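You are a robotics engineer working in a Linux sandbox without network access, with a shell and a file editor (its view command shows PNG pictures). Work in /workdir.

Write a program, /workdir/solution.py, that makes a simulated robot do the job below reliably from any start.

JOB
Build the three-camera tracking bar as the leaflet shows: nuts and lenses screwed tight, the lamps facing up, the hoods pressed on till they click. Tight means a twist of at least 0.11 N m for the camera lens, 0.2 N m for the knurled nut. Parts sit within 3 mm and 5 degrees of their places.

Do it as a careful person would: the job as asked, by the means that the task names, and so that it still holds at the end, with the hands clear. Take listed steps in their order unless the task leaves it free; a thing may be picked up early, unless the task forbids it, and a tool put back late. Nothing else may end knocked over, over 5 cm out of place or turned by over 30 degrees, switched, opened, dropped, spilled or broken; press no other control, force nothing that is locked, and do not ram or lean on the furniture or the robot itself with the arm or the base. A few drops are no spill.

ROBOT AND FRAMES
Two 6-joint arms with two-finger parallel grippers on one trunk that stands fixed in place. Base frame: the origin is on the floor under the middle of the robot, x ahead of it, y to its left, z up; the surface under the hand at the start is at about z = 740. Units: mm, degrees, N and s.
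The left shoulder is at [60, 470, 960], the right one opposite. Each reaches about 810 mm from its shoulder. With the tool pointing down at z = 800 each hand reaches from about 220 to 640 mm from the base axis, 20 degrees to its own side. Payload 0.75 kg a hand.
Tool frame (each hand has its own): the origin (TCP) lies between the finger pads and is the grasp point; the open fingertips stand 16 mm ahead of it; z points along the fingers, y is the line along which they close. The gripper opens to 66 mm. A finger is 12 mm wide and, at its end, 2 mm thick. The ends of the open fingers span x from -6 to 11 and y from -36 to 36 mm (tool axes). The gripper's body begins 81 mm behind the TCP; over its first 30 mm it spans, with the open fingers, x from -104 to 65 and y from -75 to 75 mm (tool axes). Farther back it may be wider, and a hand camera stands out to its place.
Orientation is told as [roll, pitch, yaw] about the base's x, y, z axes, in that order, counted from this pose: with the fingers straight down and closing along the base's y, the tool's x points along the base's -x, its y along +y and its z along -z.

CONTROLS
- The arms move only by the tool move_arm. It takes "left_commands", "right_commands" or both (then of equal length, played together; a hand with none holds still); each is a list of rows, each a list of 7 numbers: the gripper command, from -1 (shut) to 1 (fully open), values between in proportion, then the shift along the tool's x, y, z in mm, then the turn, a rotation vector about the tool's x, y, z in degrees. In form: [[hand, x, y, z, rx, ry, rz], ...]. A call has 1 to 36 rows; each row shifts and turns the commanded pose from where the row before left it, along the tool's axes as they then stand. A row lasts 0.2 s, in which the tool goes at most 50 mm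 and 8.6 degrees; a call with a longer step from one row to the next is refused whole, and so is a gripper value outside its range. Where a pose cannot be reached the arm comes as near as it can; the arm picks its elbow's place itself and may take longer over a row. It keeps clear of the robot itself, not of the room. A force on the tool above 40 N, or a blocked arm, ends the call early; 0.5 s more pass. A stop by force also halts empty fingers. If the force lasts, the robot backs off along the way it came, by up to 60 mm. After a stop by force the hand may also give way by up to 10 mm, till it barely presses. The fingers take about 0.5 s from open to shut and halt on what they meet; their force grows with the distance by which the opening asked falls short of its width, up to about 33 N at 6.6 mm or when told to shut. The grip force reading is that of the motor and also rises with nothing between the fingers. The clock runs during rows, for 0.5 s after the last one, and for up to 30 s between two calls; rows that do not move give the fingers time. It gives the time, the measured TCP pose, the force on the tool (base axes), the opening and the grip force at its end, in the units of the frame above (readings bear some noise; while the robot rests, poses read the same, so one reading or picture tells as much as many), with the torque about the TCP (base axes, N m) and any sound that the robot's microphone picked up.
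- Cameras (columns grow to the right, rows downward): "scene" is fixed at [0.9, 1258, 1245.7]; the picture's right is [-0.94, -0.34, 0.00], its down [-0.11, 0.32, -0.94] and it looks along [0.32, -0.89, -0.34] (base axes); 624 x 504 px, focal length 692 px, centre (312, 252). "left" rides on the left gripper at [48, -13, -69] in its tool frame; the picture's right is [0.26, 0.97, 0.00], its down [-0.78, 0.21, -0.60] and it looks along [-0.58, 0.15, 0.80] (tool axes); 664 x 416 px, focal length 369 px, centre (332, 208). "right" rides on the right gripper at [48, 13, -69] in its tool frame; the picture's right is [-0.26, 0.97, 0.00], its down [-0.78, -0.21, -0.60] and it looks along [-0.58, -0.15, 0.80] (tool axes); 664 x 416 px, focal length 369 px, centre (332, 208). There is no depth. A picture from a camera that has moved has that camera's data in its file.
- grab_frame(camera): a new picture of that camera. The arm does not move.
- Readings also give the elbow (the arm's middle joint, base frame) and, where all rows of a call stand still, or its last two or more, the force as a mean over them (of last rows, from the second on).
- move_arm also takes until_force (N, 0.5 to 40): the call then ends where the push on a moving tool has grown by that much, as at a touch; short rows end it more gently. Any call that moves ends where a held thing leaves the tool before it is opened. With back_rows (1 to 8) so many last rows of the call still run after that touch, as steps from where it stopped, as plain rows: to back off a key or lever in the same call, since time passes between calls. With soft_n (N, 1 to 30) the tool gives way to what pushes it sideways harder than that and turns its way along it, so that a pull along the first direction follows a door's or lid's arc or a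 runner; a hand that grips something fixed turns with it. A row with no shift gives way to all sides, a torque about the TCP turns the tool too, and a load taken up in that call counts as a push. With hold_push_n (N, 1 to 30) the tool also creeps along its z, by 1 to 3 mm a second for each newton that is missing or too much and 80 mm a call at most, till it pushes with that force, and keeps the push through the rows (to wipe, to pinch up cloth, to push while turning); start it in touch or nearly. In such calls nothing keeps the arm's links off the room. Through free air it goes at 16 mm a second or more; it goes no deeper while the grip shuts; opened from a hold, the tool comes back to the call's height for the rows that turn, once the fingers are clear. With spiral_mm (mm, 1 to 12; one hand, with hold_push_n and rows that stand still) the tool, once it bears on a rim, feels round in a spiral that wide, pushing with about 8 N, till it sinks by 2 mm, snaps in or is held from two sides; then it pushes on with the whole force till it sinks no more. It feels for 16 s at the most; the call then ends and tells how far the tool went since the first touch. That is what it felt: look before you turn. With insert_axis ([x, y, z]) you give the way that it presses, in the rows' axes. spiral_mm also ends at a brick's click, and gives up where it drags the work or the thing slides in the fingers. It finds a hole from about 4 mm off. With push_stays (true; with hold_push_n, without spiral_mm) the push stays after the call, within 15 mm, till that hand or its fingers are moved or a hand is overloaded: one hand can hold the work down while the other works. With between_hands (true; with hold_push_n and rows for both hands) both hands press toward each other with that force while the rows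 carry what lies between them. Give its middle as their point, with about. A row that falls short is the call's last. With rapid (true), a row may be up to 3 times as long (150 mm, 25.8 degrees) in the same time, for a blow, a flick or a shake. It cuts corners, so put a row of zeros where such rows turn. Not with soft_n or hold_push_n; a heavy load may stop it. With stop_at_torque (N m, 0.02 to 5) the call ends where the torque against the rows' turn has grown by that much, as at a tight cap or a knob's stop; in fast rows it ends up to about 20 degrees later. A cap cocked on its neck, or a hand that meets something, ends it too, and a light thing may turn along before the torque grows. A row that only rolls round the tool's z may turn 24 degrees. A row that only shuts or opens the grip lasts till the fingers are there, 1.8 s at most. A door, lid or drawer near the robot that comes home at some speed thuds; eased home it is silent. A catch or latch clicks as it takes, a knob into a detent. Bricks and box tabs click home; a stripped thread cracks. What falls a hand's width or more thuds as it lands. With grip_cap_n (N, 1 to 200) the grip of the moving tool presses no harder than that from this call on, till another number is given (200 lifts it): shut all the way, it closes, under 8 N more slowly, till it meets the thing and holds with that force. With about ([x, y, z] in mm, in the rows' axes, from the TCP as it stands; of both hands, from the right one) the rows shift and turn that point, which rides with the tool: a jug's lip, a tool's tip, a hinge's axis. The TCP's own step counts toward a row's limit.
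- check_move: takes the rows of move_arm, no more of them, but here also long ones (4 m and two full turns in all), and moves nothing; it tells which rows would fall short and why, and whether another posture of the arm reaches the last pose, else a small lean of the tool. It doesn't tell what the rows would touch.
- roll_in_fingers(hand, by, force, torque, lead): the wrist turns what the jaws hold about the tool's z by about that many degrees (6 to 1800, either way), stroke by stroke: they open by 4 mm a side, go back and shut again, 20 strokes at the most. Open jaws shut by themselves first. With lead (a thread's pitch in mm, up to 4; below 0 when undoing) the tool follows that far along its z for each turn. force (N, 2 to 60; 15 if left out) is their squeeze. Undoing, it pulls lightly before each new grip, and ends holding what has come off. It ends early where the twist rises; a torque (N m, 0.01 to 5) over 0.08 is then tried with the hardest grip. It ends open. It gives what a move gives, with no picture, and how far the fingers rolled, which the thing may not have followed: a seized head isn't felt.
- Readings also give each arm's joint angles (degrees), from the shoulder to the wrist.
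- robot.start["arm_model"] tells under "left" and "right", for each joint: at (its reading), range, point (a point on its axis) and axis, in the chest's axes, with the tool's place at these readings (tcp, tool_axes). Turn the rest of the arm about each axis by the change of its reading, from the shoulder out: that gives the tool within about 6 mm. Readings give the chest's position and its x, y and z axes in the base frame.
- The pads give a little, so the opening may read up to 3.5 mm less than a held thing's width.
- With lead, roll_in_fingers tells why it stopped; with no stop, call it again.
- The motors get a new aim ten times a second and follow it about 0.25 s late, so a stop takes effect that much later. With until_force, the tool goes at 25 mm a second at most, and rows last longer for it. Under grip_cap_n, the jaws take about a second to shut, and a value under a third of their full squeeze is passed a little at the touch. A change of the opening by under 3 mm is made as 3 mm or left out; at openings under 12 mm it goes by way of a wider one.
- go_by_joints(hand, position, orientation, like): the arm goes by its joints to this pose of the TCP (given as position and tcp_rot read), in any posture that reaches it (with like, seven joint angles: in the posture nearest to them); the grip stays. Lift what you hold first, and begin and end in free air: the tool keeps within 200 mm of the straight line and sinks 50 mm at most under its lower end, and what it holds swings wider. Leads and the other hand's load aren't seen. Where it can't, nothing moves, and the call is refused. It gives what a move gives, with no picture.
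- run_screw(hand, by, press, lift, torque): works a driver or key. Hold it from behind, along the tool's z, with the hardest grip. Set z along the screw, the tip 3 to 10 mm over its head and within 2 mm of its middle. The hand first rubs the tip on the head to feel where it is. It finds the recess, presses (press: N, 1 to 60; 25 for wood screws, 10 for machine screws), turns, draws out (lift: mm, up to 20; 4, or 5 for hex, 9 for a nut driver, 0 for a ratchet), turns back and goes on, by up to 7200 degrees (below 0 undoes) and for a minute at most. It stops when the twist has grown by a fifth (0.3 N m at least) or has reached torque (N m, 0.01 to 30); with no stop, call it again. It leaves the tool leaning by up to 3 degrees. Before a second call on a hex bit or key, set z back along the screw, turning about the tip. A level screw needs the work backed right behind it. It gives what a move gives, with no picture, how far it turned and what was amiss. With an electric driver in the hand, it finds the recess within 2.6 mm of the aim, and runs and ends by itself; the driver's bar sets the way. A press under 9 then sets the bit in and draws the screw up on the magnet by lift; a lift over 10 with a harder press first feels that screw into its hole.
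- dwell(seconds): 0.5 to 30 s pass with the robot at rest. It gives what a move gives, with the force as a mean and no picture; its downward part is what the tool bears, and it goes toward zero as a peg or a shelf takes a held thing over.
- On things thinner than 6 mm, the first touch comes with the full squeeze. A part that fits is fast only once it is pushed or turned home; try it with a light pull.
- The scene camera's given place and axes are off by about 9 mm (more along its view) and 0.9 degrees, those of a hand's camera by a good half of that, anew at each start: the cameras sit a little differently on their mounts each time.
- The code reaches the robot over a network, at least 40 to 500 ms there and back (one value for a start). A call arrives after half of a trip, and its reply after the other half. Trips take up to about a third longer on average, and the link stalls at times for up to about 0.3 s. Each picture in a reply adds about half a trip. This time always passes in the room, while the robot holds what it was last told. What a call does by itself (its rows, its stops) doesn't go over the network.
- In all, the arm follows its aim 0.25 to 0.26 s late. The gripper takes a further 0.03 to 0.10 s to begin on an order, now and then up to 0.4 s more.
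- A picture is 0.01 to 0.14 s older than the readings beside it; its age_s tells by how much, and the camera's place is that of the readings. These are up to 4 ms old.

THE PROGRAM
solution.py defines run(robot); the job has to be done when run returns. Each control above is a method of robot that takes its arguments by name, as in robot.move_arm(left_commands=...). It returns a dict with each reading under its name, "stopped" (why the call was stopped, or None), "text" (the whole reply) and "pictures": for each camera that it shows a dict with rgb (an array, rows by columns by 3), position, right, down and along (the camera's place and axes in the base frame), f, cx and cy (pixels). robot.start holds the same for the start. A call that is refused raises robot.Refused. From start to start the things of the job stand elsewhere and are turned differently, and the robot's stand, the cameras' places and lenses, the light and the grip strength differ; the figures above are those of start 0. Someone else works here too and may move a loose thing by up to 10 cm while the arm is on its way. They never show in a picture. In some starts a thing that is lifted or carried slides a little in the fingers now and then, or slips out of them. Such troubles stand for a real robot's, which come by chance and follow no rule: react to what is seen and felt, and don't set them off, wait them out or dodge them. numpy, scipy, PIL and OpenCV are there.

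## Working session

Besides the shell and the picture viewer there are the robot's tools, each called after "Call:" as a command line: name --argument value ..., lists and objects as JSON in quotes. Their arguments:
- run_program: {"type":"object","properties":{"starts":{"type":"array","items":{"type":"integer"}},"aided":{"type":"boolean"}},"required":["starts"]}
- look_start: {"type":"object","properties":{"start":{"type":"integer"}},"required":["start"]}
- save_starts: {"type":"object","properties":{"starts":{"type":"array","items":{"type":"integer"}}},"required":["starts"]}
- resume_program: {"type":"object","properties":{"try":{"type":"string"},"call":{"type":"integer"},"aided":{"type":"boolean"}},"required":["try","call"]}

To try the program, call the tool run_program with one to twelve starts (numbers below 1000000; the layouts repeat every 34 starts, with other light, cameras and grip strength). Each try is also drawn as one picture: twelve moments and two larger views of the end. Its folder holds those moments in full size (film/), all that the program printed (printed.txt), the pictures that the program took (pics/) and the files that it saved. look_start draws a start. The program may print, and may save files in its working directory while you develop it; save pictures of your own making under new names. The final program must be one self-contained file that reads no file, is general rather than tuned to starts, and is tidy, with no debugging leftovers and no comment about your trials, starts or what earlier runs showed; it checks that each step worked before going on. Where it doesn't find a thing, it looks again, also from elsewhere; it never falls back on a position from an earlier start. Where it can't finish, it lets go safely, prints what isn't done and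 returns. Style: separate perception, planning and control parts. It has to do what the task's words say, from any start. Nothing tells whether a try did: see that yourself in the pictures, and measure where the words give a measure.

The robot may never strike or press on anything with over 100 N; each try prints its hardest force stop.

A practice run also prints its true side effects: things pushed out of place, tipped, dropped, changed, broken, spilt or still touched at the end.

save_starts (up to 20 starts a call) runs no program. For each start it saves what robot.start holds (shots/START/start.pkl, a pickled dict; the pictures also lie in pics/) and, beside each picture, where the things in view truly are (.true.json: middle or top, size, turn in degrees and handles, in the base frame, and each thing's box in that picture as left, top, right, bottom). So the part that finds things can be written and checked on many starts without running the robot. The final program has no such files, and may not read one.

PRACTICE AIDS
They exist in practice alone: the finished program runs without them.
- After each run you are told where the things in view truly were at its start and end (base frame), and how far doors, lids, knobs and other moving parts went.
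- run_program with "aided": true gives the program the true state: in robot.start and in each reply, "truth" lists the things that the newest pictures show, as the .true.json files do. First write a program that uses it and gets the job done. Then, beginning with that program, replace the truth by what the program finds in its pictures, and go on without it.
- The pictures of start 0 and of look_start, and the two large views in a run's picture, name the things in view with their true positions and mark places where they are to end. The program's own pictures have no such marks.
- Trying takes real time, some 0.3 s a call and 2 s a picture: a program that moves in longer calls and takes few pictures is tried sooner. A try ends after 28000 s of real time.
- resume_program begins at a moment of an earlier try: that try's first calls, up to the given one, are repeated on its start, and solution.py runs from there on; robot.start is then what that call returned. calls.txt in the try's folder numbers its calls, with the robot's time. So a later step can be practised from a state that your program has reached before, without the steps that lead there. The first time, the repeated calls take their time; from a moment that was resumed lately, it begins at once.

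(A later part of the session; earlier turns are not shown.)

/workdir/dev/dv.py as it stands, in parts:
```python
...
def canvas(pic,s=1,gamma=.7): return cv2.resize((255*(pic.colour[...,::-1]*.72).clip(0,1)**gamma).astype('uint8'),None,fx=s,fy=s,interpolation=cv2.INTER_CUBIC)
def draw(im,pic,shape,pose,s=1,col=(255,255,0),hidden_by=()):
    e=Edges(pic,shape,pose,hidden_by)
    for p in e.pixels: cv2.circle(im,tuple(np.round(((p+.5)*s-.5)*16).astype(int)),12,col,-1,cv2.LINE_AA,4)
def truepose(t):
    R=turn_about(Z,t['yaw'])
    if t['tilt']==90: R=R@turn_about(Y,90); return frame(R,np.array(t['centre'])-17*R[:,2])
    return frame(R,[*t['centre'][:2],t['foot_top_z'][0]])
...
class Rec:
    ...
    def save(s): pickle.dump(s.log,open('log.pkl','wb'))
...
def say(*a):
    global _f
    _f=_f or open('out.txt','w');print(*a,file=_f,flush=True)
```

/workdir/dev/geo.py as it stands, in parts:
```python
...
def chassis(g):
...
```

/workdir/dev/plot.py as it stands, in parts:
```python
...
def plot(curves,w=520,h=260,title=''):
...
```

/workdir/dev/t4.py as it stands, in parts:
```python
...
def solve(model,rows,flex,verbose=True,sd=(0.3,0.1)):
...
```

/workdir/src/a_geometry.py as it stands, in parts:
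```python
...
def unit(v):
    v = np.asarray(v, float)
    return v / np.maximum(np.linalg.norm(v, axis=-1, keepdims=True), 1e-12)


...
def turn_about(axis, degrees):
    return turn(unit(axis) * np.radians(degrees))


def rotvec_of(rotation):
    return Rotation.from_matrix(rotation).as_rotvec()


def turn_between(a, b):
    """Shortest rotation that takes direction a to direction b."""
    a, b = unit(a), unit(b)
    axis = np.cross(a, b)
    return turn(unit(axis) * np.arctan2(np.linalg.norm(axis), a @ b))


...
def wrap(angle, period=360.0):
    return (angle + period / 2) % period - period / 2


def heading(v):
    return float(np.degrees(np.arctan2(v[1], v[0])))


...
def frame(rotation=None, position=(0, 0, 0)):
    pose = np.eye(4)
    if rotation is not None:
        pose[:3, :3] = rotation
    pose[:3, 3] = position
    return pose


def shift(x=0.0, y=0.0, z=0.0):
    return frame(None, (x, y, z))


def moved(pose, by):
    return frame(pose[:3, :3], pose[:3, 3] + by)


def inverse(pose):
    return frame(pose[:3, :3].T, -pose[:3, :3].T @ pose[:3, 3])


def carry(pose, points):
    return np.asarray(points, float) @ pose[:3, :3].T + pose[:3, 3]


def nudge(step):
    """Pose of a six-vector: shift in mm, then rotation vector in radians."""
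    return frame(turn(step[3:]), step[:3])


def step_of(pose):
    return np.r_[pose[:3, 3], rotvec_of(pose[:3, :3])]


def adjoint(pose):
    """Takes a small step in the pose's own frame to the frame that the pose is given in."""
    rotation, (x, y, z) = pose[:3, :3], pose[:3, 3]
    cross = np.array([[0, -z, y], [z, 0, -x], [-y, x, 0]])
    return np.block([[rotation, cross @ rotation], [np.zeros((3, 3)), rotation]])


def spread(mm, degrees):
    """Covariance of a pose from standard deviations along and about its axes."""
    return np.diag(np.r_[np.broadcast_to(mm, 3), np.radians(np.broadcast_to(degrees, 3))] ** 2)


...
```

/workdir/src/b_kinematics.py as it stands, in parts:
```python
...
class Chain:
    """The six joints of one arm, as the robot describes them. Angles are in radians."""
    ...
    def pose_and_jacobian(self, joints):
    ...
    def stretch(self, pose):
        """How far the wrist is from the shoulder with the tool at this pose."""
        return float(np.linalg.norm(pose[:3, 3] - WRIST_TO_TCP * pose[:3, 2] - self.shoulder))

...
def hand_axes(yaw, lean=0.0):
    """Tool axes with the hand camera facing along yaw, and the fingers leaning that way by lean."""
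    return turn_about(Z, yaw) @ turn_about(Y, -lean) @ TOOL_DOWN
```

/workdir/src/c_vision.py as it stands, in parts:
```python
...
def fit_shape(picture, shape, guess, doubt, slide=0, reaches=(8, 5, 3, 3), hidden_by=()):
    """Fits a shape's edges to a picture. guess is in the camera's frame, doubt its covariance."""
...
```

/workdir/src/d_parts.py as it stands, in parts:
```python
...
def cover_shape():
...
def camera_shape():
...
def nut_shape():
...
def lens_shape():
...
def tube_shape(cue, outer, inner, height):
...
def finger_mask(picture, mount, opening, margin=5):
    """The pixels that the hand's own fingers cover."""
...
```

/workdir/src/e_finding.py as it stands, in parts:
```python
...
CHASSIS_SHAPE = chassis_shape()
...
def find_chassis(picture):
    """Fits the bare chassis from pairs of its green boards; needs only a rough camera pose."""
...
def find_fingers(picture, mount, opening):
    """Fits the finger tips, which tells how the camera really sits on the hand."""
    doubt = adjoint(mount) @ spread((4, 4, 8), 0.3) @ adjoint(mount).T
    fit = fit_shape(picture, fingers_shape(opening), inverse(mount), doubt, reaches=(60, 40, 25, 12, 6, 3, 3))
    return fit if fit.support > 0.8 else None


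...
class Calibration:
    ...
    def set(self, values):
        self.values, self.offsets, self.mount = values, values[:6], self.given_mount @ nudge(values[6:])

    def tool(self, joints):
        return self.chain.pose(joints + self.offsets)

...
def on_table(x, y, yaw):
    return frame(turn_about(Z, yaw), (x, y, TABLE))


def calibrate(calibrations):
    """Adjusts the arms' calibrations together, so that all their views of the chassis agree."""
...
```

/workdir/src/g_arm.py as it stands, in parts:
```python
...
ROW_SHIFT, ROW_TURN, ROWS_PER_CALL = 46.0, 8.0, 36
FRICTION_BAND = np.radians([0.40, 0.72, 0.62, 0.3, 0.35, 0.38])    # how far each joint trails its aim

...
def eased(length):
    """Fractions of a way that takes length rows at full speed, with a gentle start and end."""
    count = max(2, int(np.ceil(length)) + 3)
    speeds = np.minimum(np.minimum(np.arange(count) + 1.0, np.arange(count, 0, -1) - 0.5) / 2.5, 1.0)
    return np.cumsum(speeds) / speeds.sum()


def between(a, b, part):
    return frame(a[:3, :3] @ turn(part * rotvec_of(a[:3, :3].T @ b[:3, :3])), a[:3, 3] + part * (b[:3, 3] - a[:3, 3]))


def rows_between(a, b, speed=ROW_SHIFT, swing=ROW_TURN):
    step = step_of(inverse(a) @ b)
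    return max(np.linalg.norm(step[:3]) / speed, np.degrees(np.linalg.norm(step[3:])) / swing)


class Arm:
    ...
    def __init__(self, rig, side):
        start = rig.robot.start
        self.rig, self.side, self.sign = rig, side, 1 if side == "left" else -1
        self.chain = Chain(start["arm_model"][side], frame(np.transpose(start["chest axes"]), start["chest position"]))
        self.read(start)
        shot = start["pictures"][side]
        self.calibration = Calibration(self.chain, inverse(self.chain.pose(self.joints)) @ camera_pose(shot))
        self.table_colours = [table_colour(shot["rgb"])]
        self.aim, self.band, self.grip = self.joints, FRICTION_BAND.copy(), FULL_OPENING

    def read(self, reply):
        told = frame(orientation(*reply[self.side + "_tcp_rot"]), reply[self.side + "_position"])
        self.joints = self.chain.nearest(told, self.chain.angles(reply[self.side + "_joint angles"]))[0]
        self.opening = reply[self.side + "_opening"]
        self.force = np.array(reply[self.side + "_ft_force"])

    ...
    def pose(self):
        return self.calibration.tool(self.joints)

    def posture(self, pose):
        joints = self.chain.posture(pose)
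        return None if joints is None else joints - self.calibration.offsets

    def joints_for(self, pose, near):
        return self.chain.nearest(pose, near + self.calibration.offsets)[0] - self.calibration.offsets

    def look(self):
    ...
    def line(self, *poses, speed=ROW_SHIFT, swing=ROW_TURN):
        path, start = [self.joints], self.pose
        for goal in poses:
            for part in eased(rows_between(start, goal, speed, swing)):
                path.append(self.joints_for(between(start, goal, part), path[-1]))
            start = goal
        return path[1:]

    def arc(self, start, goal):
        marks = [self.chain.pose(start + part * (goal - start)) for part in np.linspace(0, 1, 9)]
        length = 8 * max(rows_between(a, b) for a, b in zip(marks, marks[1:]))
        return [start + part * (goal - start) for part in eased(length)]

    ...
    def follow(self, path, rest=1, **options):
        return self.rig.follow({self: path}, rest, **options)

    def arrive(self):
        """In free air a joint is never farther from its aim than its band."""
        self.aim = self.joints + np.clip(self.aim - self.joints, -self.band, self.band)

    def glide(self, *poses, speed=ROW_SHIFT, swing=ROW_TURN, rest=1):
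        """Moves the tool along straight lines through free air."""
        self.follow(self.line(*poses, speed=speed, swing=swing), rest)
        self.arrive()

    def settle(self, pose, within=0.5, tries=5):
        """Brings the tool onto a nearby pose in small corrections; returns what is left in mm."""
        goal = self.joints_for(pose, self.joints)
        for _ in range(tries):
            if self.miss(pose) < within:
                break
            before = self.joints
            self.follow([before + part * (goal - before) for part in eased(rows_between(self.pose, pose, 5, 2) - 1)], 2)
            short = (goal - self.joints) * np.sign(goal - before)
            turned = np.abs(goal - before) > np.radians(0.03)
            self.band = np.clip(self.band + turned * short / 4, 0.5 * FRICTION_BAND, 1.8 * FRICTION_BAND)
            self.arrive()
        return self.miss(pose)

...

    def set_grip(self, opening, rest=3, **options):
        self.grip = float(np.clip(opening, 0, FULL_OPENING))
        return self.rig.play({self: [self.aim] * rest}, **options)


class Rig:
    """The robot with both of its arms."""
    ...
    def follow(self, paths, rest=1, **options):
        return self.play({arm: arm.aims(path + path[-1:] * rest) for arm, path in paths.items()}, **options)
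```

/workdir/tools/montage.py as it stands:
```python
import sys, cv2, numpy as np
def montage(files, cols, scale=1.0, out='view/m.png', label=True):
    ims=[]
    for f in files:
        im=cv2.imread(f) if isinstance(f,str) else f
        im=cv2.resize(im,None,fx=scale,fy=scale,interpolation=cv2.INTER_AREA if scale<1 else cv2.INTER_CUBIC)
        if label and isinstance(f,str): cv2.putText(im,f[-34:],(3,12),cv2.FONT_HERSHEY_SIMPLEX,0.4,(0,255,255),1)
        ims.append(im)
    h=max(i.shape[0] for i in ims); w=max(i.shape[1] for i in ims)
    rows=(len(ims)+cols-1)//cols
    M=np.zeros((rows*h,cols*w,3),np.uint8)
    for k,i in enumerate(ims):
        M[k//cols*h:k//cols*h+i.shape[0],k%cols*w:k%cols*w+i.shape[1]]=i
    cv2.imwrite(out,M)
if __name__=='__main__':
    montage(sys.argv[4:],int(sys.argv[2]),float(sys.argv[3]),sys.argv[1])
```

View /workdir/view/m.png

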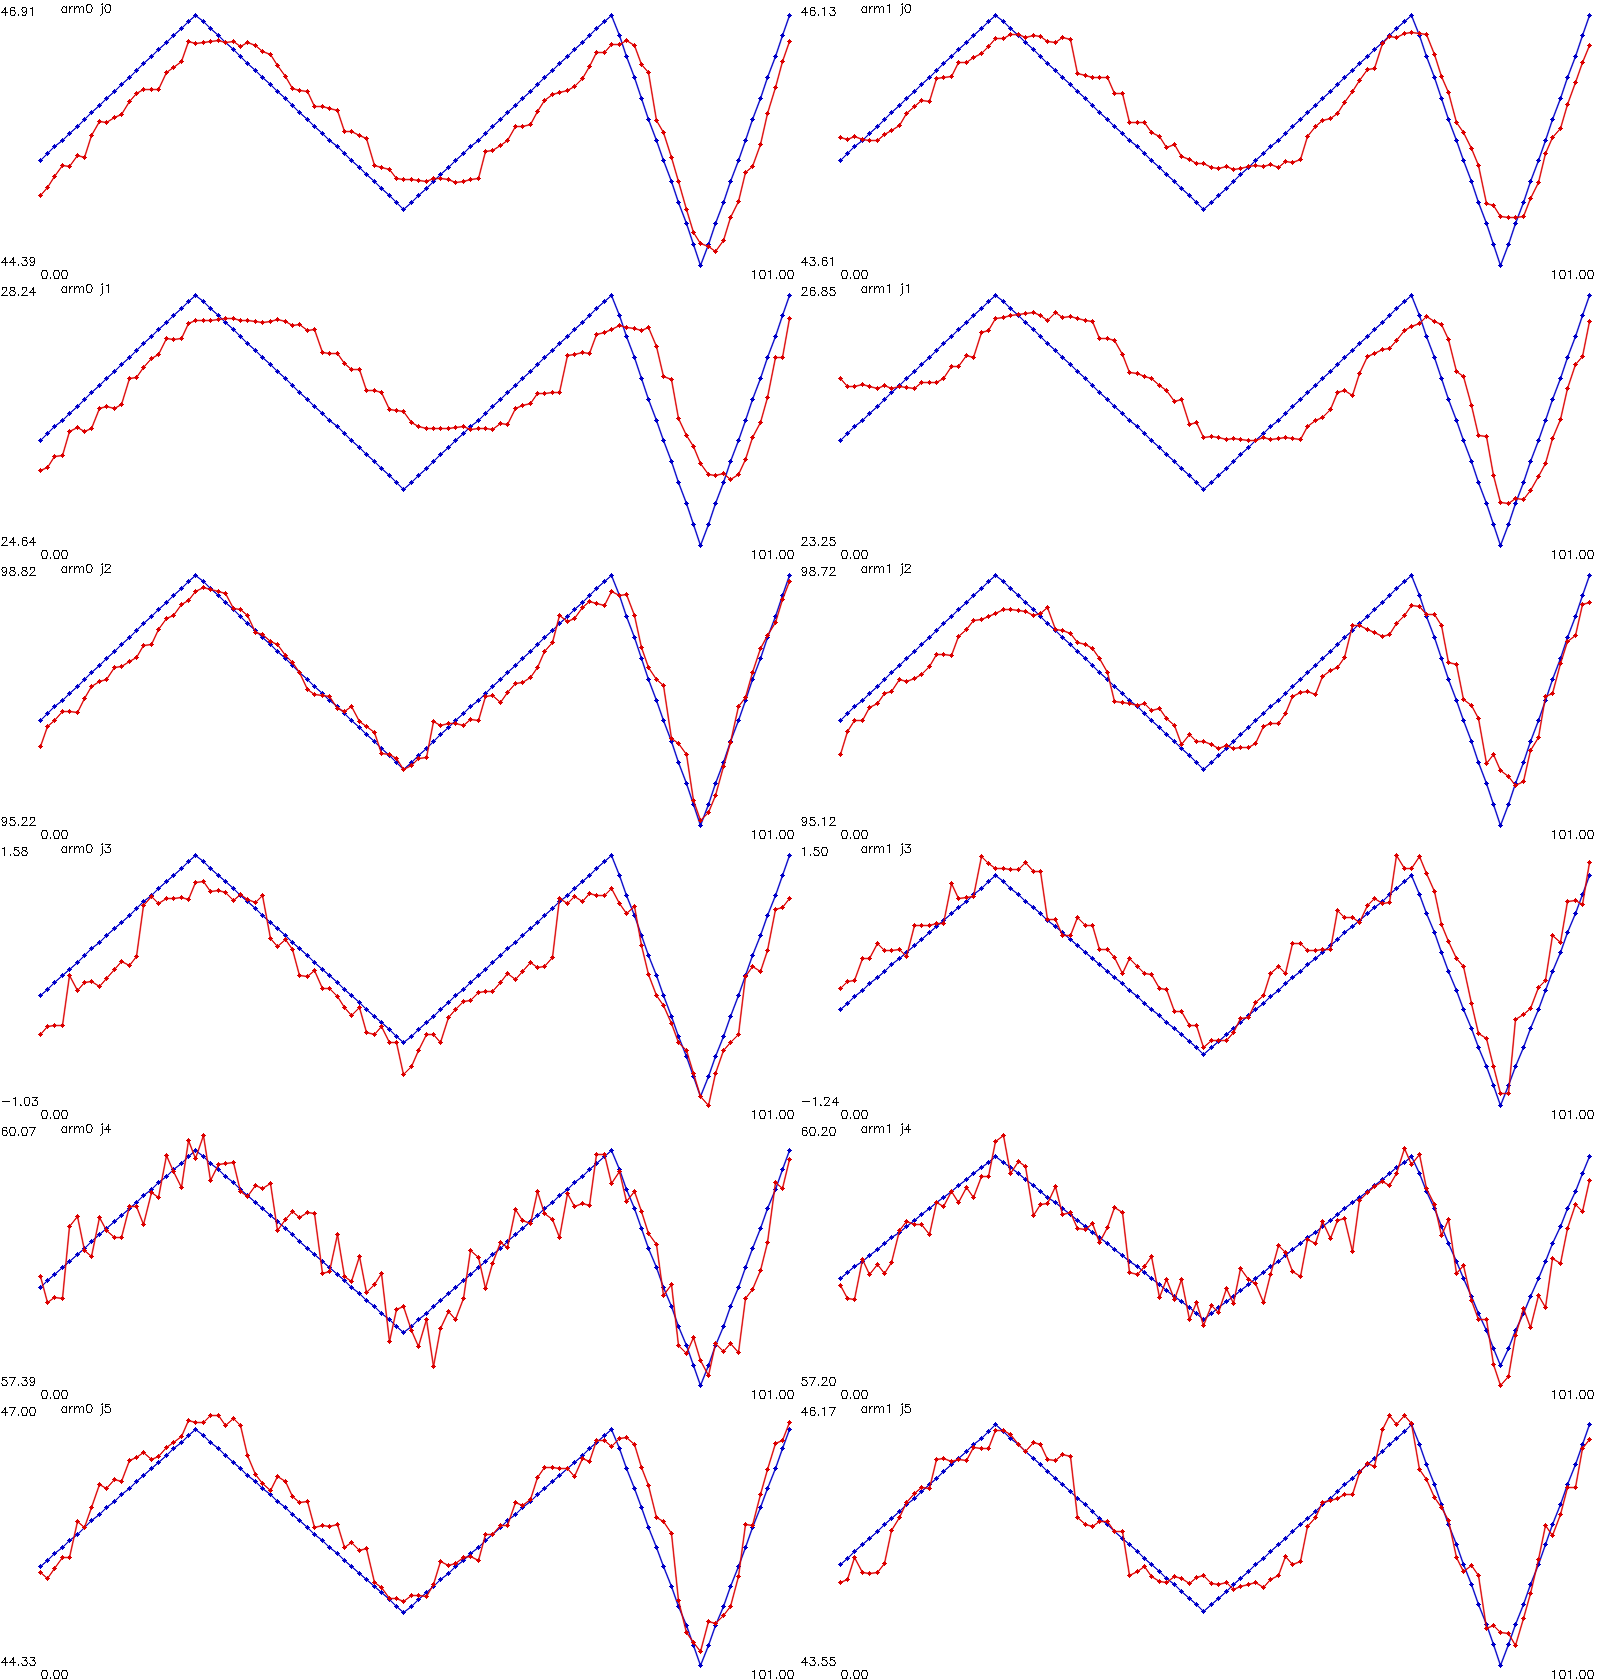

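```bash
cd /workdir; python - <<'E'
import sys;sys.path[:0]=['dev']
from dv import *;from plot import plot
import glob
o=pickle.load(open(sorted(glob.glob('runs/*'))[-1]+'/out.pkl','rb'));A=np.array([x[1] for x in o]);n=np.arange(len(A))
st=pickle.load(open('shots/1/start.pkl','rb'));ims=[]
for a,h in enumerate(('left','right')):
    ch=Chain(st['arm_model'][h],frame(np.array(st['chest axes']).T,st['chest position']))
    C=np.array([ch.pose(np.radians(x[:6])) for x in A[:,a]]);M=np.array([ch.pose(np.radians(x[6:])) for x in A[:,a]])
    r=unit((C[0,:3,3]-ch.shoulder)*[1,1,0]);B=np.array([r,np.cross(Z,r),Z])
    for k,t in enumerate(('rad','tan','z')): ims.append(plot([(n,C[:,:3,3]@B[k]),(n,M[:,:3,3]@B[k])],800,280,h+t))
    if a==0:
        for i in range(30,50): print(o[i][0],A[i,0,6:]-A[i-1,0,6:],B@(M[i,:3,3]-M[i-1,:3,3]))
montage([ims[i] for i in(0,3,1,4,2,5)],2,1,'view/m.png')
E
```

```text
27.6 [-0.06 -0.01 -0.03  0.07 -0.03 -0.1 ] [0.35 0.21 0.2 ]
28.4 [-0.03  0.   -0.11 -0.45  0.05 -0.08] [0.55 1.56 0.4 ]
29.2 [-0.12  0.04 -0.04 -0.09 -0.5   0.15] [ 1.9   1.08 -0.3 ]
30.2 [-0.11 -0.03 -0.16  0.08  0.12 -0.05] [0.7  0.57 0.9 ]
30.9 [-0.12 -0.05 -0.1  -0.11  0.08 -0.16] [0.48 1.21 0.8 ]
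31.8 [-0.02  0.01 -0.15 -0.27 -0.07 -0.06] [1.19 0.93 0.5 ]
32.5 [-0.01 -0.09 -0.25 -0.01  0.06  0.01] [1.63 0.09 1.7 ]
33.5 [-0.15  0.01 -0.07  0.06 -0.01 -0.28] [0.49 0.92 0.2 ]
34.4 [-0.01 -0.32 -0.02 -0.19 -0.65  0.03] [3.11 0.59 2.3 ]
35.2 [-0.02 -0.02 -0.01 -0.    0.03 -0.02] [-0.    0.14  0.2 ]
36.0 [-0.02  0.   -0.18 -0.08  0.39  0.02] [-0.22  0.35  0.8 ]
36.9 [-0.22 -0.15 -0.04 -0.11 -0.44 -0.24] [2.18 1.93 1.2 ]
37.6 [ 0.   -0.08  0.07 -0.08 -0.06  0.05] [-0.07  0.21  0.3 ]
38.5 [-0.04 -0.   -0.2   0.08  0.27 -0.09] [0.35 0.07 0.9 ]
39.2 [-0.03 -0.31 -0.08 -0.26 -0.39  0.03] [2.54 1.01 2.6 ]
40.0 [-0.28 -0.   -0.09 -0.01  0.09 -0.37] [0.26 2.12 0.4 ]
40.9 [-0.01 -0.03 -0.3   0.08  0.11 -0.06] [ 1.56 -0.13  1.5 ]
41.8 [-0.02 -0.24 -0.02 -0.17 -0.73 -0.12] [3.18 0.66 1.9 ]
42.5 [-0.09 -0.01 -0.05  0.    0.34  0.  ] [-0.85  0.7   0.3 ]
43.5 [-0.01 -0.02 -0.15 -0.34  0.03 -0.03] [0.91 1.07 0.8 ]
```

View /workdir/view/m.png

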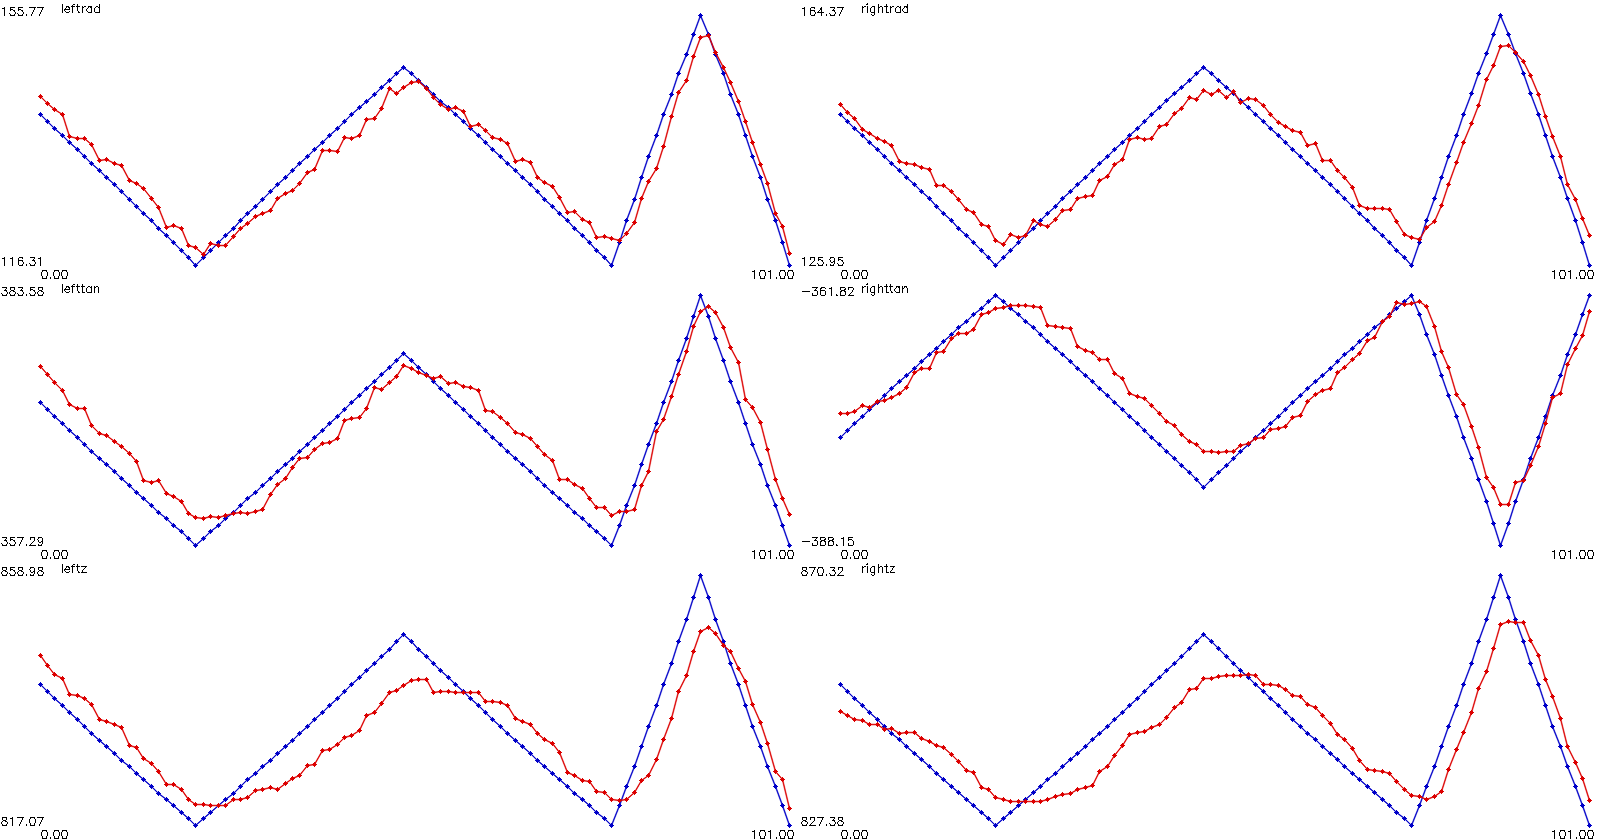

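```bash
cd /workdir; python - <<'E'
s=open('src/g_arm.py').read()
s=s.replace('[0.40, 0.72, 0.62, 0.3, 0.35, 0.38]','[0.33, 0.62, 0.36, 0.15, 0.1, 0.15]')
old=s[s.index('    def settle('):s.index('    def set_grip(')]
new='''    def settle(self, pose, within=0.5, tries=6):
        """Brings the tool over a nearby pose. The big joints move in jerks, so the wrist does the last bit."""
        for _ in range(tries):
            now, jacobian = self.chain.pose_and_jacobian(self.joints + self.calibration.offsets)
            gap = np.r_[pose[:3, 3] - now[:3, 3], rotvec_of(pose[:3, :3] @ now[:3, :3].T)]
            step = np.zeros(6)
            step[3:] = np.linalg.lstsq(jacobian[[0, 1, 5], 3:], gap[[0, 1, 5]], rcond=None)[0]
            left = gap - jacobian @ step
            if abs(left[2]) > 2 or np.linalg.norm(left[3:]) > np.radians(0.8):
                step = np.linalg.solve(jacobian, gap)
            elif np.linalg.norm(gap[:2]) < within and abs(gap[5]) < np.radians(0.6):
                return True
            length = rows_between(now, self.calibration.tool(self.joints + step), 5, 2) - 1
            self.follow([self.joints + part * step for part in eased(length)], 1)
            self.arrive()
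        return False

'''
s=s.replace(old,new)
open('src/g_arm.py','w').write(s)
E
cat > solution.py <<'E'
import sys; sys.path.insert(0,'/workdir/dev')
from dv import *
from g_arm import *
def run(robot):
    robot=Rec(robot);rig=Rig(robot);rng=np.random.default_rng(0)
    L,R=rig.arms
    R.follow(R.arc(R.joints,R.posture(frame(hand_axes(0),(300,-420,960)))));R.arrive()
    def err(G): return np.r_[B@(L.pose[:3,3]-G[:3,3]),np.degrees(rotvec_of(L.pose[:3,:3]@G[:3,:3].T))]
    for P in([370,160,850],[370,0,850]):
        r=unit((P-L.chain.shoulder)*[1,1,0]);B=np.array([r,np.cross(Z,r),Z])
        T=frame(hand_axes(0),P);L.follow(L.arc(L.joints,L.posture(T)));L.arrive()
        for k in range(9):
            G=T@nudge(np.r_[rng.uniform(-3,3,3),rng.uniform(-.02,.02,3)]);L.glide(moved(G,30*Z));L.glide(G,speed=10);s=''
            for i in range(6):
                s+=' '+str(err(G)[:3].round(1))
                if L.settle(G,.4,1):break
            say(k,s,err(G)[3:]);D=moved(L.pose,-5*Z);L.glide(D,speed=(2,4,8)[k%3]);say('   down',err(D))
E
```

```text
(no output)
```

Call:
run_program --starts '[1]' --aided true

```text
start 1: the program ran to its end; ended at 208 s after 129 calls; force stops 0; side effects: none; picture: runs/013_start1/film.png
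truly, at the start (base frame, mm): tracker chassis middle [430.0, -24.0, 770.0], turned -91.0 degrees; tracker cover middle [533.0, 4.0, 758.0], turned 93.0 degrees; tracker camera middle [294.0, 303.0, 758.0], turned 65.0 degrees; lamp ring middle [340.0, -247.0, 745.0], turned -158.0 degrees; tracker camera middle [685.0, 316.0, 758.0], turned 69.0 degrees; lamp ring middle [290.0, -92.0, 745.0], turned 21.0 degrees; tracker camera middle [514.0, 350.0, 758.0], turned 76.0 degrees; lamp ring middle [329.0, -458.0, 745.0], turned 159.0 degrees; camera lens middle [348.0, 163.0, 754.0], turned -177.0 degrees; lens hood middle [621.0, -133.0, 758.0], turned 94.0 degrees; camera lens middle [397.0, 375.0, 754.0], turned -71.0 degrees; lens hood middle [603.0, -469.0, 758.0], turned -46.0 degrees; camera lens middle [402.0, 238.0, 754.0], turned -166.0 degrees; lens hood middle [370.0, -343.0, 758.0], turned -180.0 degrees; knurled nut middle [327.0, 28.0, 748.0], turned 32.0 degrees; knurled nut middle [604.0, 140.0, 748.0], turned -89.0 degrees
truly, at the end (base frame, mm): tracker chassis middle [430.0, -24.0, 770.0], turned -91.0 degrees; tracker cover middle [533.0, 4.0, 758.0], turned 93.0 degrees; tracker camera middle [294.0, 303.0, 758.0], turned 65.0 degrees; lamp ring middle [340.0, -247.0, 745.0], turned -158.0 degrees; tracker camera middle [685.0, 316.0, 758.0], turned 69.0 degrees; lamp ring middle [290.0, -92.0, 745.0], turned 21.0 degrees; tracker camera middle [514.0, 350.0, 758.0], turned 76.0 degrees; lamp ring middle [329.0, -458.0, 745.0], turned 159.0 degrees; camera lens middle [348.0, 163.0, 754.0], turned -177.0 degrees; lens hood middle [621.0, -133.0, 758.0], turned 94.0 degrees; camera lens middle [397.0, 375.0, 754.0], turned -71.0 degrees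; lens hood middle [603.0, -469.0, 758.0], turned -46.0 degrees; camera lens middle [402.0, 238.0, 754.0], turned -166.0 degrees; lens hood middle [370.0, -343.0, 758.0], turned -180.0 degrees; knurled nut middle [327.0, 28.0, 748.0], turned 32.0 degrees; knurled nut middle [604.0, 140.0, 748.0], turned -89.0 degrees
```

```bash
cd /workdir; cat $(ls -d runs/* | tail -1)/out.txt
```

```text
0  [ 1.6 -1.6  1.6] [-1.1 -0.3  0.5] [-0.2 -0.1  0.2] [ 0.59 -0.44 -0.17]
   down [-0.35 -0.07  0.4  -0.1  -0.1   0.  ]
1  [-0.2  0.8  2. ] [-0.3  0.2  0.2] [-0.41 -0.04 -0.03]
   down [-1.2  -0.35 -2.1   0.09  0.3   0.1 ]
2  [-0.4 -0.8  1. ] [-1.   0.2 -1. ] [-0.3  0.2 -1.1] [-0.04 -0.13 -0.01]
   down [-0.64 -0.21 -1.2   0.1   0.1  -0.  ]
3  [0.8 0.9 1.5] [-1.4  0.8 -0. ] [-1.  -0.  -0.4] [ 0.1 -0.9 -0.7] [ 0.4 -0.3 -1. ] [-0.8  1.1 -1.6] [-0.46  0.11 -0.06]
   down [-0.35 -0.07 -0.1  -0.1  -0.1   0.  ]
4  [-0.4  0.4  0.8] [-0.5 -0.2  0.1] [ 0.1  0.1 -0.8] [-0.4  -0.12 -0.15]
   down [-1.06 -0.07 -1.2   0.1   0.2  -0.1 ]
5  [-0.9 -0.4  2.2] [-0.6  0.5 -1.4] [ 0.8  0.6 -1.3] [ 0.3 -0.  -1.1] [ 0.01 -0.06  0.07]
   down [-0.21 -0.07 -1.4   0.1   0.2   0.1 ]
6  [-1.1 -0.6  0.4] [-0.2 -0.1 -0.5] [-0.03 -0.26 -0.21]
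   down [-0.99 -0.42 -1.2   0.1   0.1   0.  ]
7  [-0.6  0.2 -0.2] [-0.  -0.5 -0.9] [-1.2  0.5 -1.9] [ 0.1 -0.7 -2. ] [ 0.6  0.  -2.3] [-0.4 -0.  -1.8] [-0.11 -0.27  0.08]
   down [ 1.34  0.35  0.8  -0.2  -0.4   0.1 ]
8  [ 1.6 -1.   0.4] [-0.4  0.3 -0.4] [-1.1  0.2 -1.1] [ 0.1 -0.5 -2.1] [-2.1 -0.1 -3.4] [-1.8  0.4 -2.3] [-0.11  0.14 -0.01]
   down [ 0.35  0.21  1.3  -0.    0.2   0.3 ]
0  [0.7 0.4 5.8] [-0.  -0.1 -1.1] [-0.01 -0.19 -0.03]
   down [-0.8   0.05 -0.5   0.   -0.   -0.1 ]
1  [ 0.5 -0.4  5.7] [-0.2  0.9 -0.7] [-0.5 -0.5 -3.6] [-1.1  0.2 -1.5] [ 2.6  0.2 -1. ] [-1.1  0.2 -1.8] [0.58 0.26 0.2 ]
   down [ 0.31 -0.08 -1.5   0.1  -0.   -0.1 ]
2  [1.2 1.1 6.7] [-0.4  0.8 -2.1] [-0.7 -0.  -0.6] [ 1.3 -0.7 -0.5] [-0.2  0.1 -0.3] [ 0.39 -0.31 -0.02]
   down [-0.58 -0.34 -0.7  -0.1  -0.1  -0.  ]
3  [2.3 0.3 7.2] [-2.3 -0.5 -3. ] [-0.9  0.6 -0.8] [ 1.4  0.7 -0.9] [ 0.2 -1.2 -1.3] [-0.9  0.3 -1.4] [-0.26  0.73  0.24]
   down [ 0.22 -0.03 -1.9  -0.3  -0.2  -0.1 ]
4  [2.2 0.5 1.3] [-0.8  0.7 -2.2] [-0.9 -0.8  1.5] [-0.   0.4  2.2] [ 0.2  0.5 -1.7] [-1.3  0.6 -1.1] [-0.6   0.24 -0.14]
   down [-0.08  0.05 -0.3  -0.2  -0.1   0.1 ]
5  [ 0.1 -2.5  4. ] [ 0.7 -0.1 -0.3] [-2.1  0.5 -4.8] [-2.4 -0.1 -0.2] [ 0.7 -0.2  1.1] [-0.5 -0.5  0.2] [-0.12 -0.51 -0.09]
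   down [ 0.94  0.34  2.6  -0.2  -0.1  -0.01]
6  [0.5 0.9 3.2] [-0.5 -0.4 -0.6] [-0.4 -0.5 -0.8] [ 0.3  0.5 -1.9] [-1.   0.4 -2.4] [0.6 0.  0.5] [-0.06 -0.19 -0.04]
   down [-1.05 -0.14  2.2   0.2   0.1  -0.  ]
7  [-0.1  0.5  1.2] [-0.8  0.4  0.7] [0.1 0.3 0.5] [-0.16 -0.36  0.19]
   down [-0.14 -0.03  0.1  -0.    0.   -0.  ]
8  [0.5 0.2 3. ] [ 0.9 -0.6  1.8] [-1.3  0.  -1.4] [-0.6 -0.1 -2.8] [-1.1  0.3 -5.4] [-0.8  0.1 -1.8] [ 0.09 -0.17 -0.01]
   down [-0.17 -0.25  1.    0.1   0.1  -0.1 ]
```

```bash
cd /workdir; python - <<'E'
s=open('src/g_arm.py').read()
s=s.replace('[0.33, 0.62, 0.36, 0.15, 0.1, 0.15]','[0.33, 0.62, 0.36, 0.08, 0.03, 0.1]')
s=s.replace("rcond=None)[0]\n","rcond=None)[0] * 0.8\n")
s=s.replace("if abs(left[2]) > 2 or","if abs(left[2]) > 2.5 or")
open('src/g_arm.py','w').write(s)
E
cat > dev/exp.py <<'E'
from dv import *
from g_arm import *
SH={'chassis':CHASSIS_SHAPE,'cover':cover_shape(),'camera':camera_shape(),'nut':nut_shape(),'lens':lens_shape(),'ring':tube_shape(GREEN,43,30.1,10.7),'hood':tube_shape(RED,55,47.9,35.5)}
def kindof(t): return t['name'].split()[-1]
def view_pose(arm,target,dist,yaw,lean):
    R=hand_axes(yaw,lean);d=R@unit([-.33,.08*arm.sign,.94]);return frame(R,target-dist*d-R@arm.calibration.mount[:3,3])
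def go(a,T,clear=870):
    q=a.posture(T);assert q is not None,T
    P=a.pose;path=[]
    if P[2,3]<clear-5: path=a.line(moved(P,(clear-P[2,3])*Z))
    U=moved(T,max(0,clear-T[2,3])*Z);qu=a.joints_for(U,q)
    path+=a.arc(path[-1] if path else a.joints,qu)
    if T[2,3]<clear: path+=[a.joints_for(between(U,T,p),q) for p in eased(rows_between(U,T,25))]
    a.follow(path);a.arrive()
def park(a): go(a,frame(hand_axes(0),(330,a.sign*430,940)))
def setup(robot):
    rig=Rig(robot);park(rig.right)
    for a in rig.arms:
        c=a.calibration;centre=np.array([490,0,750.])
        for off,dist,yaw,lean in[(60,380,-10,5),(90,230,-45,0),(130,200,15,0),(60,260,-20,18),(120,260,-20,-15)]:
            T=view_pose(a,centre+a.sign*off*Y,dist,a.sign*yaw,lean)
            if a.chain.stretch(T)>585 or a.posture(T) is None: continue
            go(a,T);pic=a.look()
            if len(c.finger_fits)<2:
                f=find_fingers(pic,c.given_mount,a.opening)
                if f: c.finger_fits.append(f);calibrate([c]);pic.free=~finger_mask(pic,c.mount,a.opening)
            f=find_chassis(pic);say(a.side,f and (round(f.support,2),f.count))
            if f and f.count>250: c.sightings.append((a.joints,f,0));calibrate([c]);rig.chassis=a.pose@c.mount@f.pose;centre=rig.chassis[:3,3]+10*Z
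        park(a)
    r=calibrate([a.calibration for a in rig.arms]);say('cal rms',r.std(),[np.degrees(a.calibration.offsets) for a in rig.arms])
    q,f,_=c.sightings[-1];P=c.tool(q)@c.mount@f.pose;rig.chassis=on_table(*P[:2,3],heading(P[:3,0]));say('chassis',P[:3,3],heading(P[:3,0]))
    pickle.dump(([(a.calibration.values,a.calibration.given_mount,a.table_colours) for a in rig.arms],rig.chassis),open('cal.pkl','wb'))
    return rig
def restore(robot,run):
    st=pickle.load(open(f'/workdir/runs/{run}/log.pkl','rb'))[0][2]
    for k in('arm_model','pictures'):
        if not robot.start.get(k) or k=='pictures': robot.start[k]=st[k]
    rig=Rig(robot);v,rig.chassis=pickle.load(open(f'/workdir/runs/{run}/cal.pkl','rb'))
    for a,(x,m,t) in zip(rig.arms,v): a.calibration.given_mount=m;a.calibration.set(x);a.table_colours=t
    return rig
NP=[0]
def shot(pic,tag,*items):
    im=canvas(pic,1.5)
    for (sh,P,*h),col in zip(items,[(0,255,255),(255,255,0),(255,0,255)]): draw(im,pic,sh,inverse(pic.pose)@P,1.5,col,[(s,inverse(pic.pose)@p) for s,p in h])
    cv2.putText(im,tag,(5,20),0,.7,(255,0,0),2);NP[0]+=1;cv2.imwrite(f'd{NP[0]:03d}.jpg',im)
def sight(pic,kind,P,mm=6,yaw=5,tilt=.4,slide=0,hid=(),doubt=None):
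    back=inverse(pic.pose);sh=SH[kind] if isinstance(kind,str) else kind
    if doubt is None:
        B=P[:3,:3].T;A=np.kron(np.eye(2),B);doubt=A@spread((mm,mm,1.5),(tilt,tilt,yaw))@A.T
    f=fit_shape(pic,sh,back@P,doubt,slide,hidden_by=[(SH[k],back@p) for k,p in hid]);Q=pic.pose@f.pose
    say('  sight',kind if isinstance(kind,str) else '',round(f.support,2),f.count,'d',Q[:3,3]-P[:3,3],np.degrees(rotvec_of(Q[:3,:3]@P[:3,:3].T)));return Q
def upright(P): return frame(turn_between(P[:3,2],Z)@P[:3,:3],P[:3,3])
def truths(robot,kind): return [t for t in robot.truth if kindof(t)==kind]
def near(robot,kind,p): return min(truths(robot,kind),key=lambda t:np.linalg.norm(np.array(t['centre'][:2])-p[:2]))
def tell(r,h): say('    reply',r['stopped'],'|',r['t'],r[h+'_position'],'F',r[h+'_ft_force'],'M',r[h+'_moment'],'open',r[h+'_opening'],r[h+'_finger_force'],[l for l in r['text'].split('\n') if not l.startswith(('left_','right_','chest','t:','left joints','right joints'))])
def pick(a,kind,P,R,at,width,up=45,spare=16,**kw):
    "at: TCP in the part's frame"
    a.grip=min(66,width+spare+10);G=frame(R,carry(P,at));go(a,G@shift(z=-up))
    pic=a.look();P=sight(pic,kind,P,slide=20);shot(pic,'pick '+kind,(SH[kind],P));G=frame(R,carry(P,at));a.grip=min(66,width+spare)
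    a.glide(G@shift(z=-up+10),G,speed=10);a.settle(G,1.0,2);say('  at grasp',step_of(inverse(G)@a.pose)[:3]);held=inverse(a.pose)@P
    tell(a.set_grip(0,4,**kw),a.side);held[1,3]-=carry(held,at)[1]
    a.glide(moved(a.pose,50*Z),speed=20);return inhand(a,kind,held)
def inhand(a,kind,held,pic=None):
    pic=pic or a.look();A=adjoint(inverse(held));P=sight(pic,kind,a.pose@held,doubt=A@spread((2,.5,2),(1,4,1))@A.T);shot(pic,'held '+kind,(SH[kind],P))
    held=inverse(a.pose)@P;say('  held',held[:3,3],held[:3,2],'open',a.opening);return held
E
cat > solution.py <<'E'
import sys; sys.path.insert(0,'/workdir/dev')
from exp import *
def run(robot):
    robot=Rec(robot)
    try:
        rig=setup(robot);L,R=rig.arms;a=L;say('calls',len(robot.log))
        t=near(Rec(robot.r),'camera',np.array([294,303]));P=truepose(t)
        held=pick(a,'camera',P,hand_axes(wrap(t['yaw'],90)),(0,0,30),34)
        C=rig.chassis;S=C@shift(160,0,5)
        S=min([S@frame(turn_about(Z,90*k)) for k in range(4)],key=lambda s:abs(heading(-(s@inverse(held))[:3,0])));rel=inverse(C)@S
        go(a,moved(S@inverse(held),30*Z))
        for up in(18,16):
            pic=a.look();held=inhand(a,'camera',held,pic);C=sight(pic,'chassis',C,3,1,hid=[('camera',a.pose@held)]);shot(pic,'over',(SH['chassis'],C,(SH['camera'],a.pose@held)))
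            G=C@rel@inverse(held);say('err',step_of(inverse(G)@a.pose));a.settle(moved(G,up*Z))
        for d in(6,0,-4,-8):
            tell(a.follow(a.line(moved(G,d*Z),speed=4)),a.side);say(d,step_of(inverse(G)@a.pose))
        pic=a.look();held=inhand(a,'camera',held,pic)
        a.set_grip(46);a.glide(moved(a.pose,60*Z));pic=a.look();Q=sight(pic,'camera',C@rel,2,2);shot(pic,'placed',(SH['camera'],Q),(SH['chassis'],C));say(near(robot,'camera',S[:3,3]),truths(robot,'chassis'))
    finally: robot.save()
E
```

```text
(no output)
```

Call:
run_program --starts '[1]' --aided true

```text
start 1: the program ran to its end; ended at 86 s after 52 calls; force stops 0; side effects: none; picture: runs/014_start1/film.png
truly, at the start (base frame, mm): tracker chassis middle [430.0, -24.0, 770.0], turned -91.0 degrees; tracker cover middle [533.0, 4.0, 758.0], turned 93.0 degrees; tracker camera middle [294.0, 303.0, 758.0], turned 65.0 degrees; lamp ring middle [340.0, -247.0, 745.0], turned -158.0 degrees; tracker camera middle [685.0, 316.0, 758.0], turned 69.0 degrees; lamp ring middle [290.0, -92.0, 745.0], turned 21.0 degrees; tracker camera middle [514.0, 350.0, 758.0], turned 76.0 degrees; lamp ring middle [329.0, -458.0, 745.0], turned 159.0 degrees; camera lens middle [348.0, 163.0, 754.0], turned -177.0 degrees; lens hood middle [621.0, -133.0, 758.0], turned 94.0 degrees; camera lens middle [397.0, 375.0, 754.0], turned -71.0 degrees; lens hood middle [603.0, -469.0, 758.0], turned -46.0 degrees; camera lens middle [402.0, 238.0, 754.0], turned -166.0 degrees; lens hood middle [370.0, -343.0, 758.0], turned -180.0 degrees; knurled nut middle [327.0, 28.0, 748.0], turned 32.0 degrees; knurled nut middle [604.0, 140.0, 748.0], turned -89.0 degrees
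truly, at the end (base frame, mm): tracker chassis middle [430.0, -24.0, 770.0], turned -91.0 degrees; tracker cover middle [533.0, 4.0, 758.0], turned 93.0 degrees; tracker camera middle [434.0, 135.0, 769.0], turned 89.0 degrees; lamp ring middle [340.0, -247.0, 745.0], turned -158.0 degrees; tracker camera middle [685.0, 316.0, 758.0], turned 69.0 degrees; lamp ring middle [290.0, -92.0, 745.0], turned 21.0 degrees; tracker camera middle [514.0, 350.0, 758.0], turned 76.0 degrees; lamp ring middle [329.0, -458.0, 745.0], turned 159.0 degrees; camera lens middle [348.0, 163.0, 754.0], turned -177.0 degrees; camera lens middle [397.0, 375.0, 754.0], turned -71.0 degrees; lens hood middle [603.0, -469.0, 758.0], turned -46.0 degrees; camera lens middle [402.0, 238.0, 754.0], turned -166.0 degrees; lens hood middle [370.0, -343.0, 758.0], turned -180.0 degrees; knurled nut middle [604.0, 140.0, 748.0], turned -89.0 degrees; tracker leaflet middle [794.0, -45.0, 873.0], turned -91.0 degrees
```

```bash
cd /workdir; R=$(ls -d runs/* | tail -1); cat $R/out.txt; python tools/montage.py view/m.png 3 0.55 $R/d*.jpg
```

```text
left (1.0, 456)
left (0.99, 387)
left (1.0, 300)
left (0.98, 545)
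right (1.0, 608)
right (0.91, 435)
right (0.93, 262)
right (0.99, 438)
right (1.0, 311)
cal rms 0.4084617724790311 [array([ 0.54,  0.08,  0.08, -1.23, -0.44,  1.31]), array([-0.67,  0.14,  0.38,  1.21, -0.6 , -0.89])]
chassis [430.14 -24.9  739.14] 88.83526652218157
calls 22
  sight camera 0.93 108 d [ 1.47 -0.12 -1.95] [-0.01  0.06  0.33]
  at grasp [-1.1  -0.    2.16]
    reply None | 49.5 [296.2, 303.1, 766.5] F [0.3, 1.0, 3.6] M [0.17, 0.02, -0.09] open 33.1 33.5 []
  sight camera 0.97 89 d [ 0.28 -0.4  -0.15] [ 0.23 -0.27  0.21]
  held [ 0.79 -0.23 27.99] [-0.   -0.01 -1.  ] open 33.1
  sight camera 0.97 89 d [0.25 0.05 0.08] [ 0.09 -0.55  0.07]
  held [ 0.54 -0.17 27.91] [ 0.01 -0.01 -1.  ] open 33.1
  sight chassis 0.87 103 d [1.36 0.2  1.01] [-0.01  0.11  0.04]
err [  3.13   0.53 -25.46  -0.01   0.     0.01]
  sight camera 0.93 89 d [-0.07 -0.07  0.08] [-0.06  0.03 -0.05]
  held [ 0.61 -0.25 27.83] [ 0.01 -0.01 -1.  ] open 33.1
  sight chassis 0.74 106 d [-0.17  0.06  0.43] [-0.23 -0.   -0.06]
err [ -0.67  -1.52 -18.95   0.    -0.    -0.  ]
    reply None | 75.9 [436.2, 136.5, 784.5] F [-3.7, 4.4, 3.9] M [0.0, 0.01, -0.03] open 33.1 32.9 []
6 [-0.41 -0.76 -9.79  0.   -0.    0.  ]
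    reply None | 77.9 [436.1, 137.1, 777.6] F [1.7, -0.8, 6.8] M [0.21, -0.01, 0.0] open 33.1 33.2 []
0 [-0.33 -0.1  -2.9   0.   -0.    0.  ]
    reply None | 79.7 [436.6, 136.7, 777.6] F [-5.2, 5.8, 8.4] M [0.21, 0.12, -0.01] open 33.1 32.6 []
-4 [-0.85 -0.5  -2.91  0.   -0.01  0.  ]
    reply None | 81.7 [436.7, 136.7, 777.4] F [0.1, 0.5, 16.6] M [0.54, 0.16, 0.05] open 33.1 33.2 []
-8 [-0.94 -0.5  -2.71  0.   -0.01  0.  ]
  sight camera 0.96 89 d [-0.15  0.05  0.05] [ 0.14  0.14 -0.02]
  held [ 0.76 -0.2  27.78] [ 0.01 -0.01 -1.  ] open 33.1
  sight camera 0.99 108 d [ 0.28 -0.52  2.8 ] [ 0.16 -0.09 -0.01]
{'name': 'tracker camera', 'centre': [434.0, 135.0, 769.0], 'size': [34.0, 34.0, 37.0], 'yaw': 89.0, 'tilt': 0, 'foot_top_z': [751.0, 788.0]} [{'name': 'tracker chassis', 'centre': [430.0, -24.0, 770.0], 'size': [420.0, 68.0, 60.0], 'yaw': -91.0, 'tilt': 0, 'foot_top_z': [740.0, 800.0]}]
```

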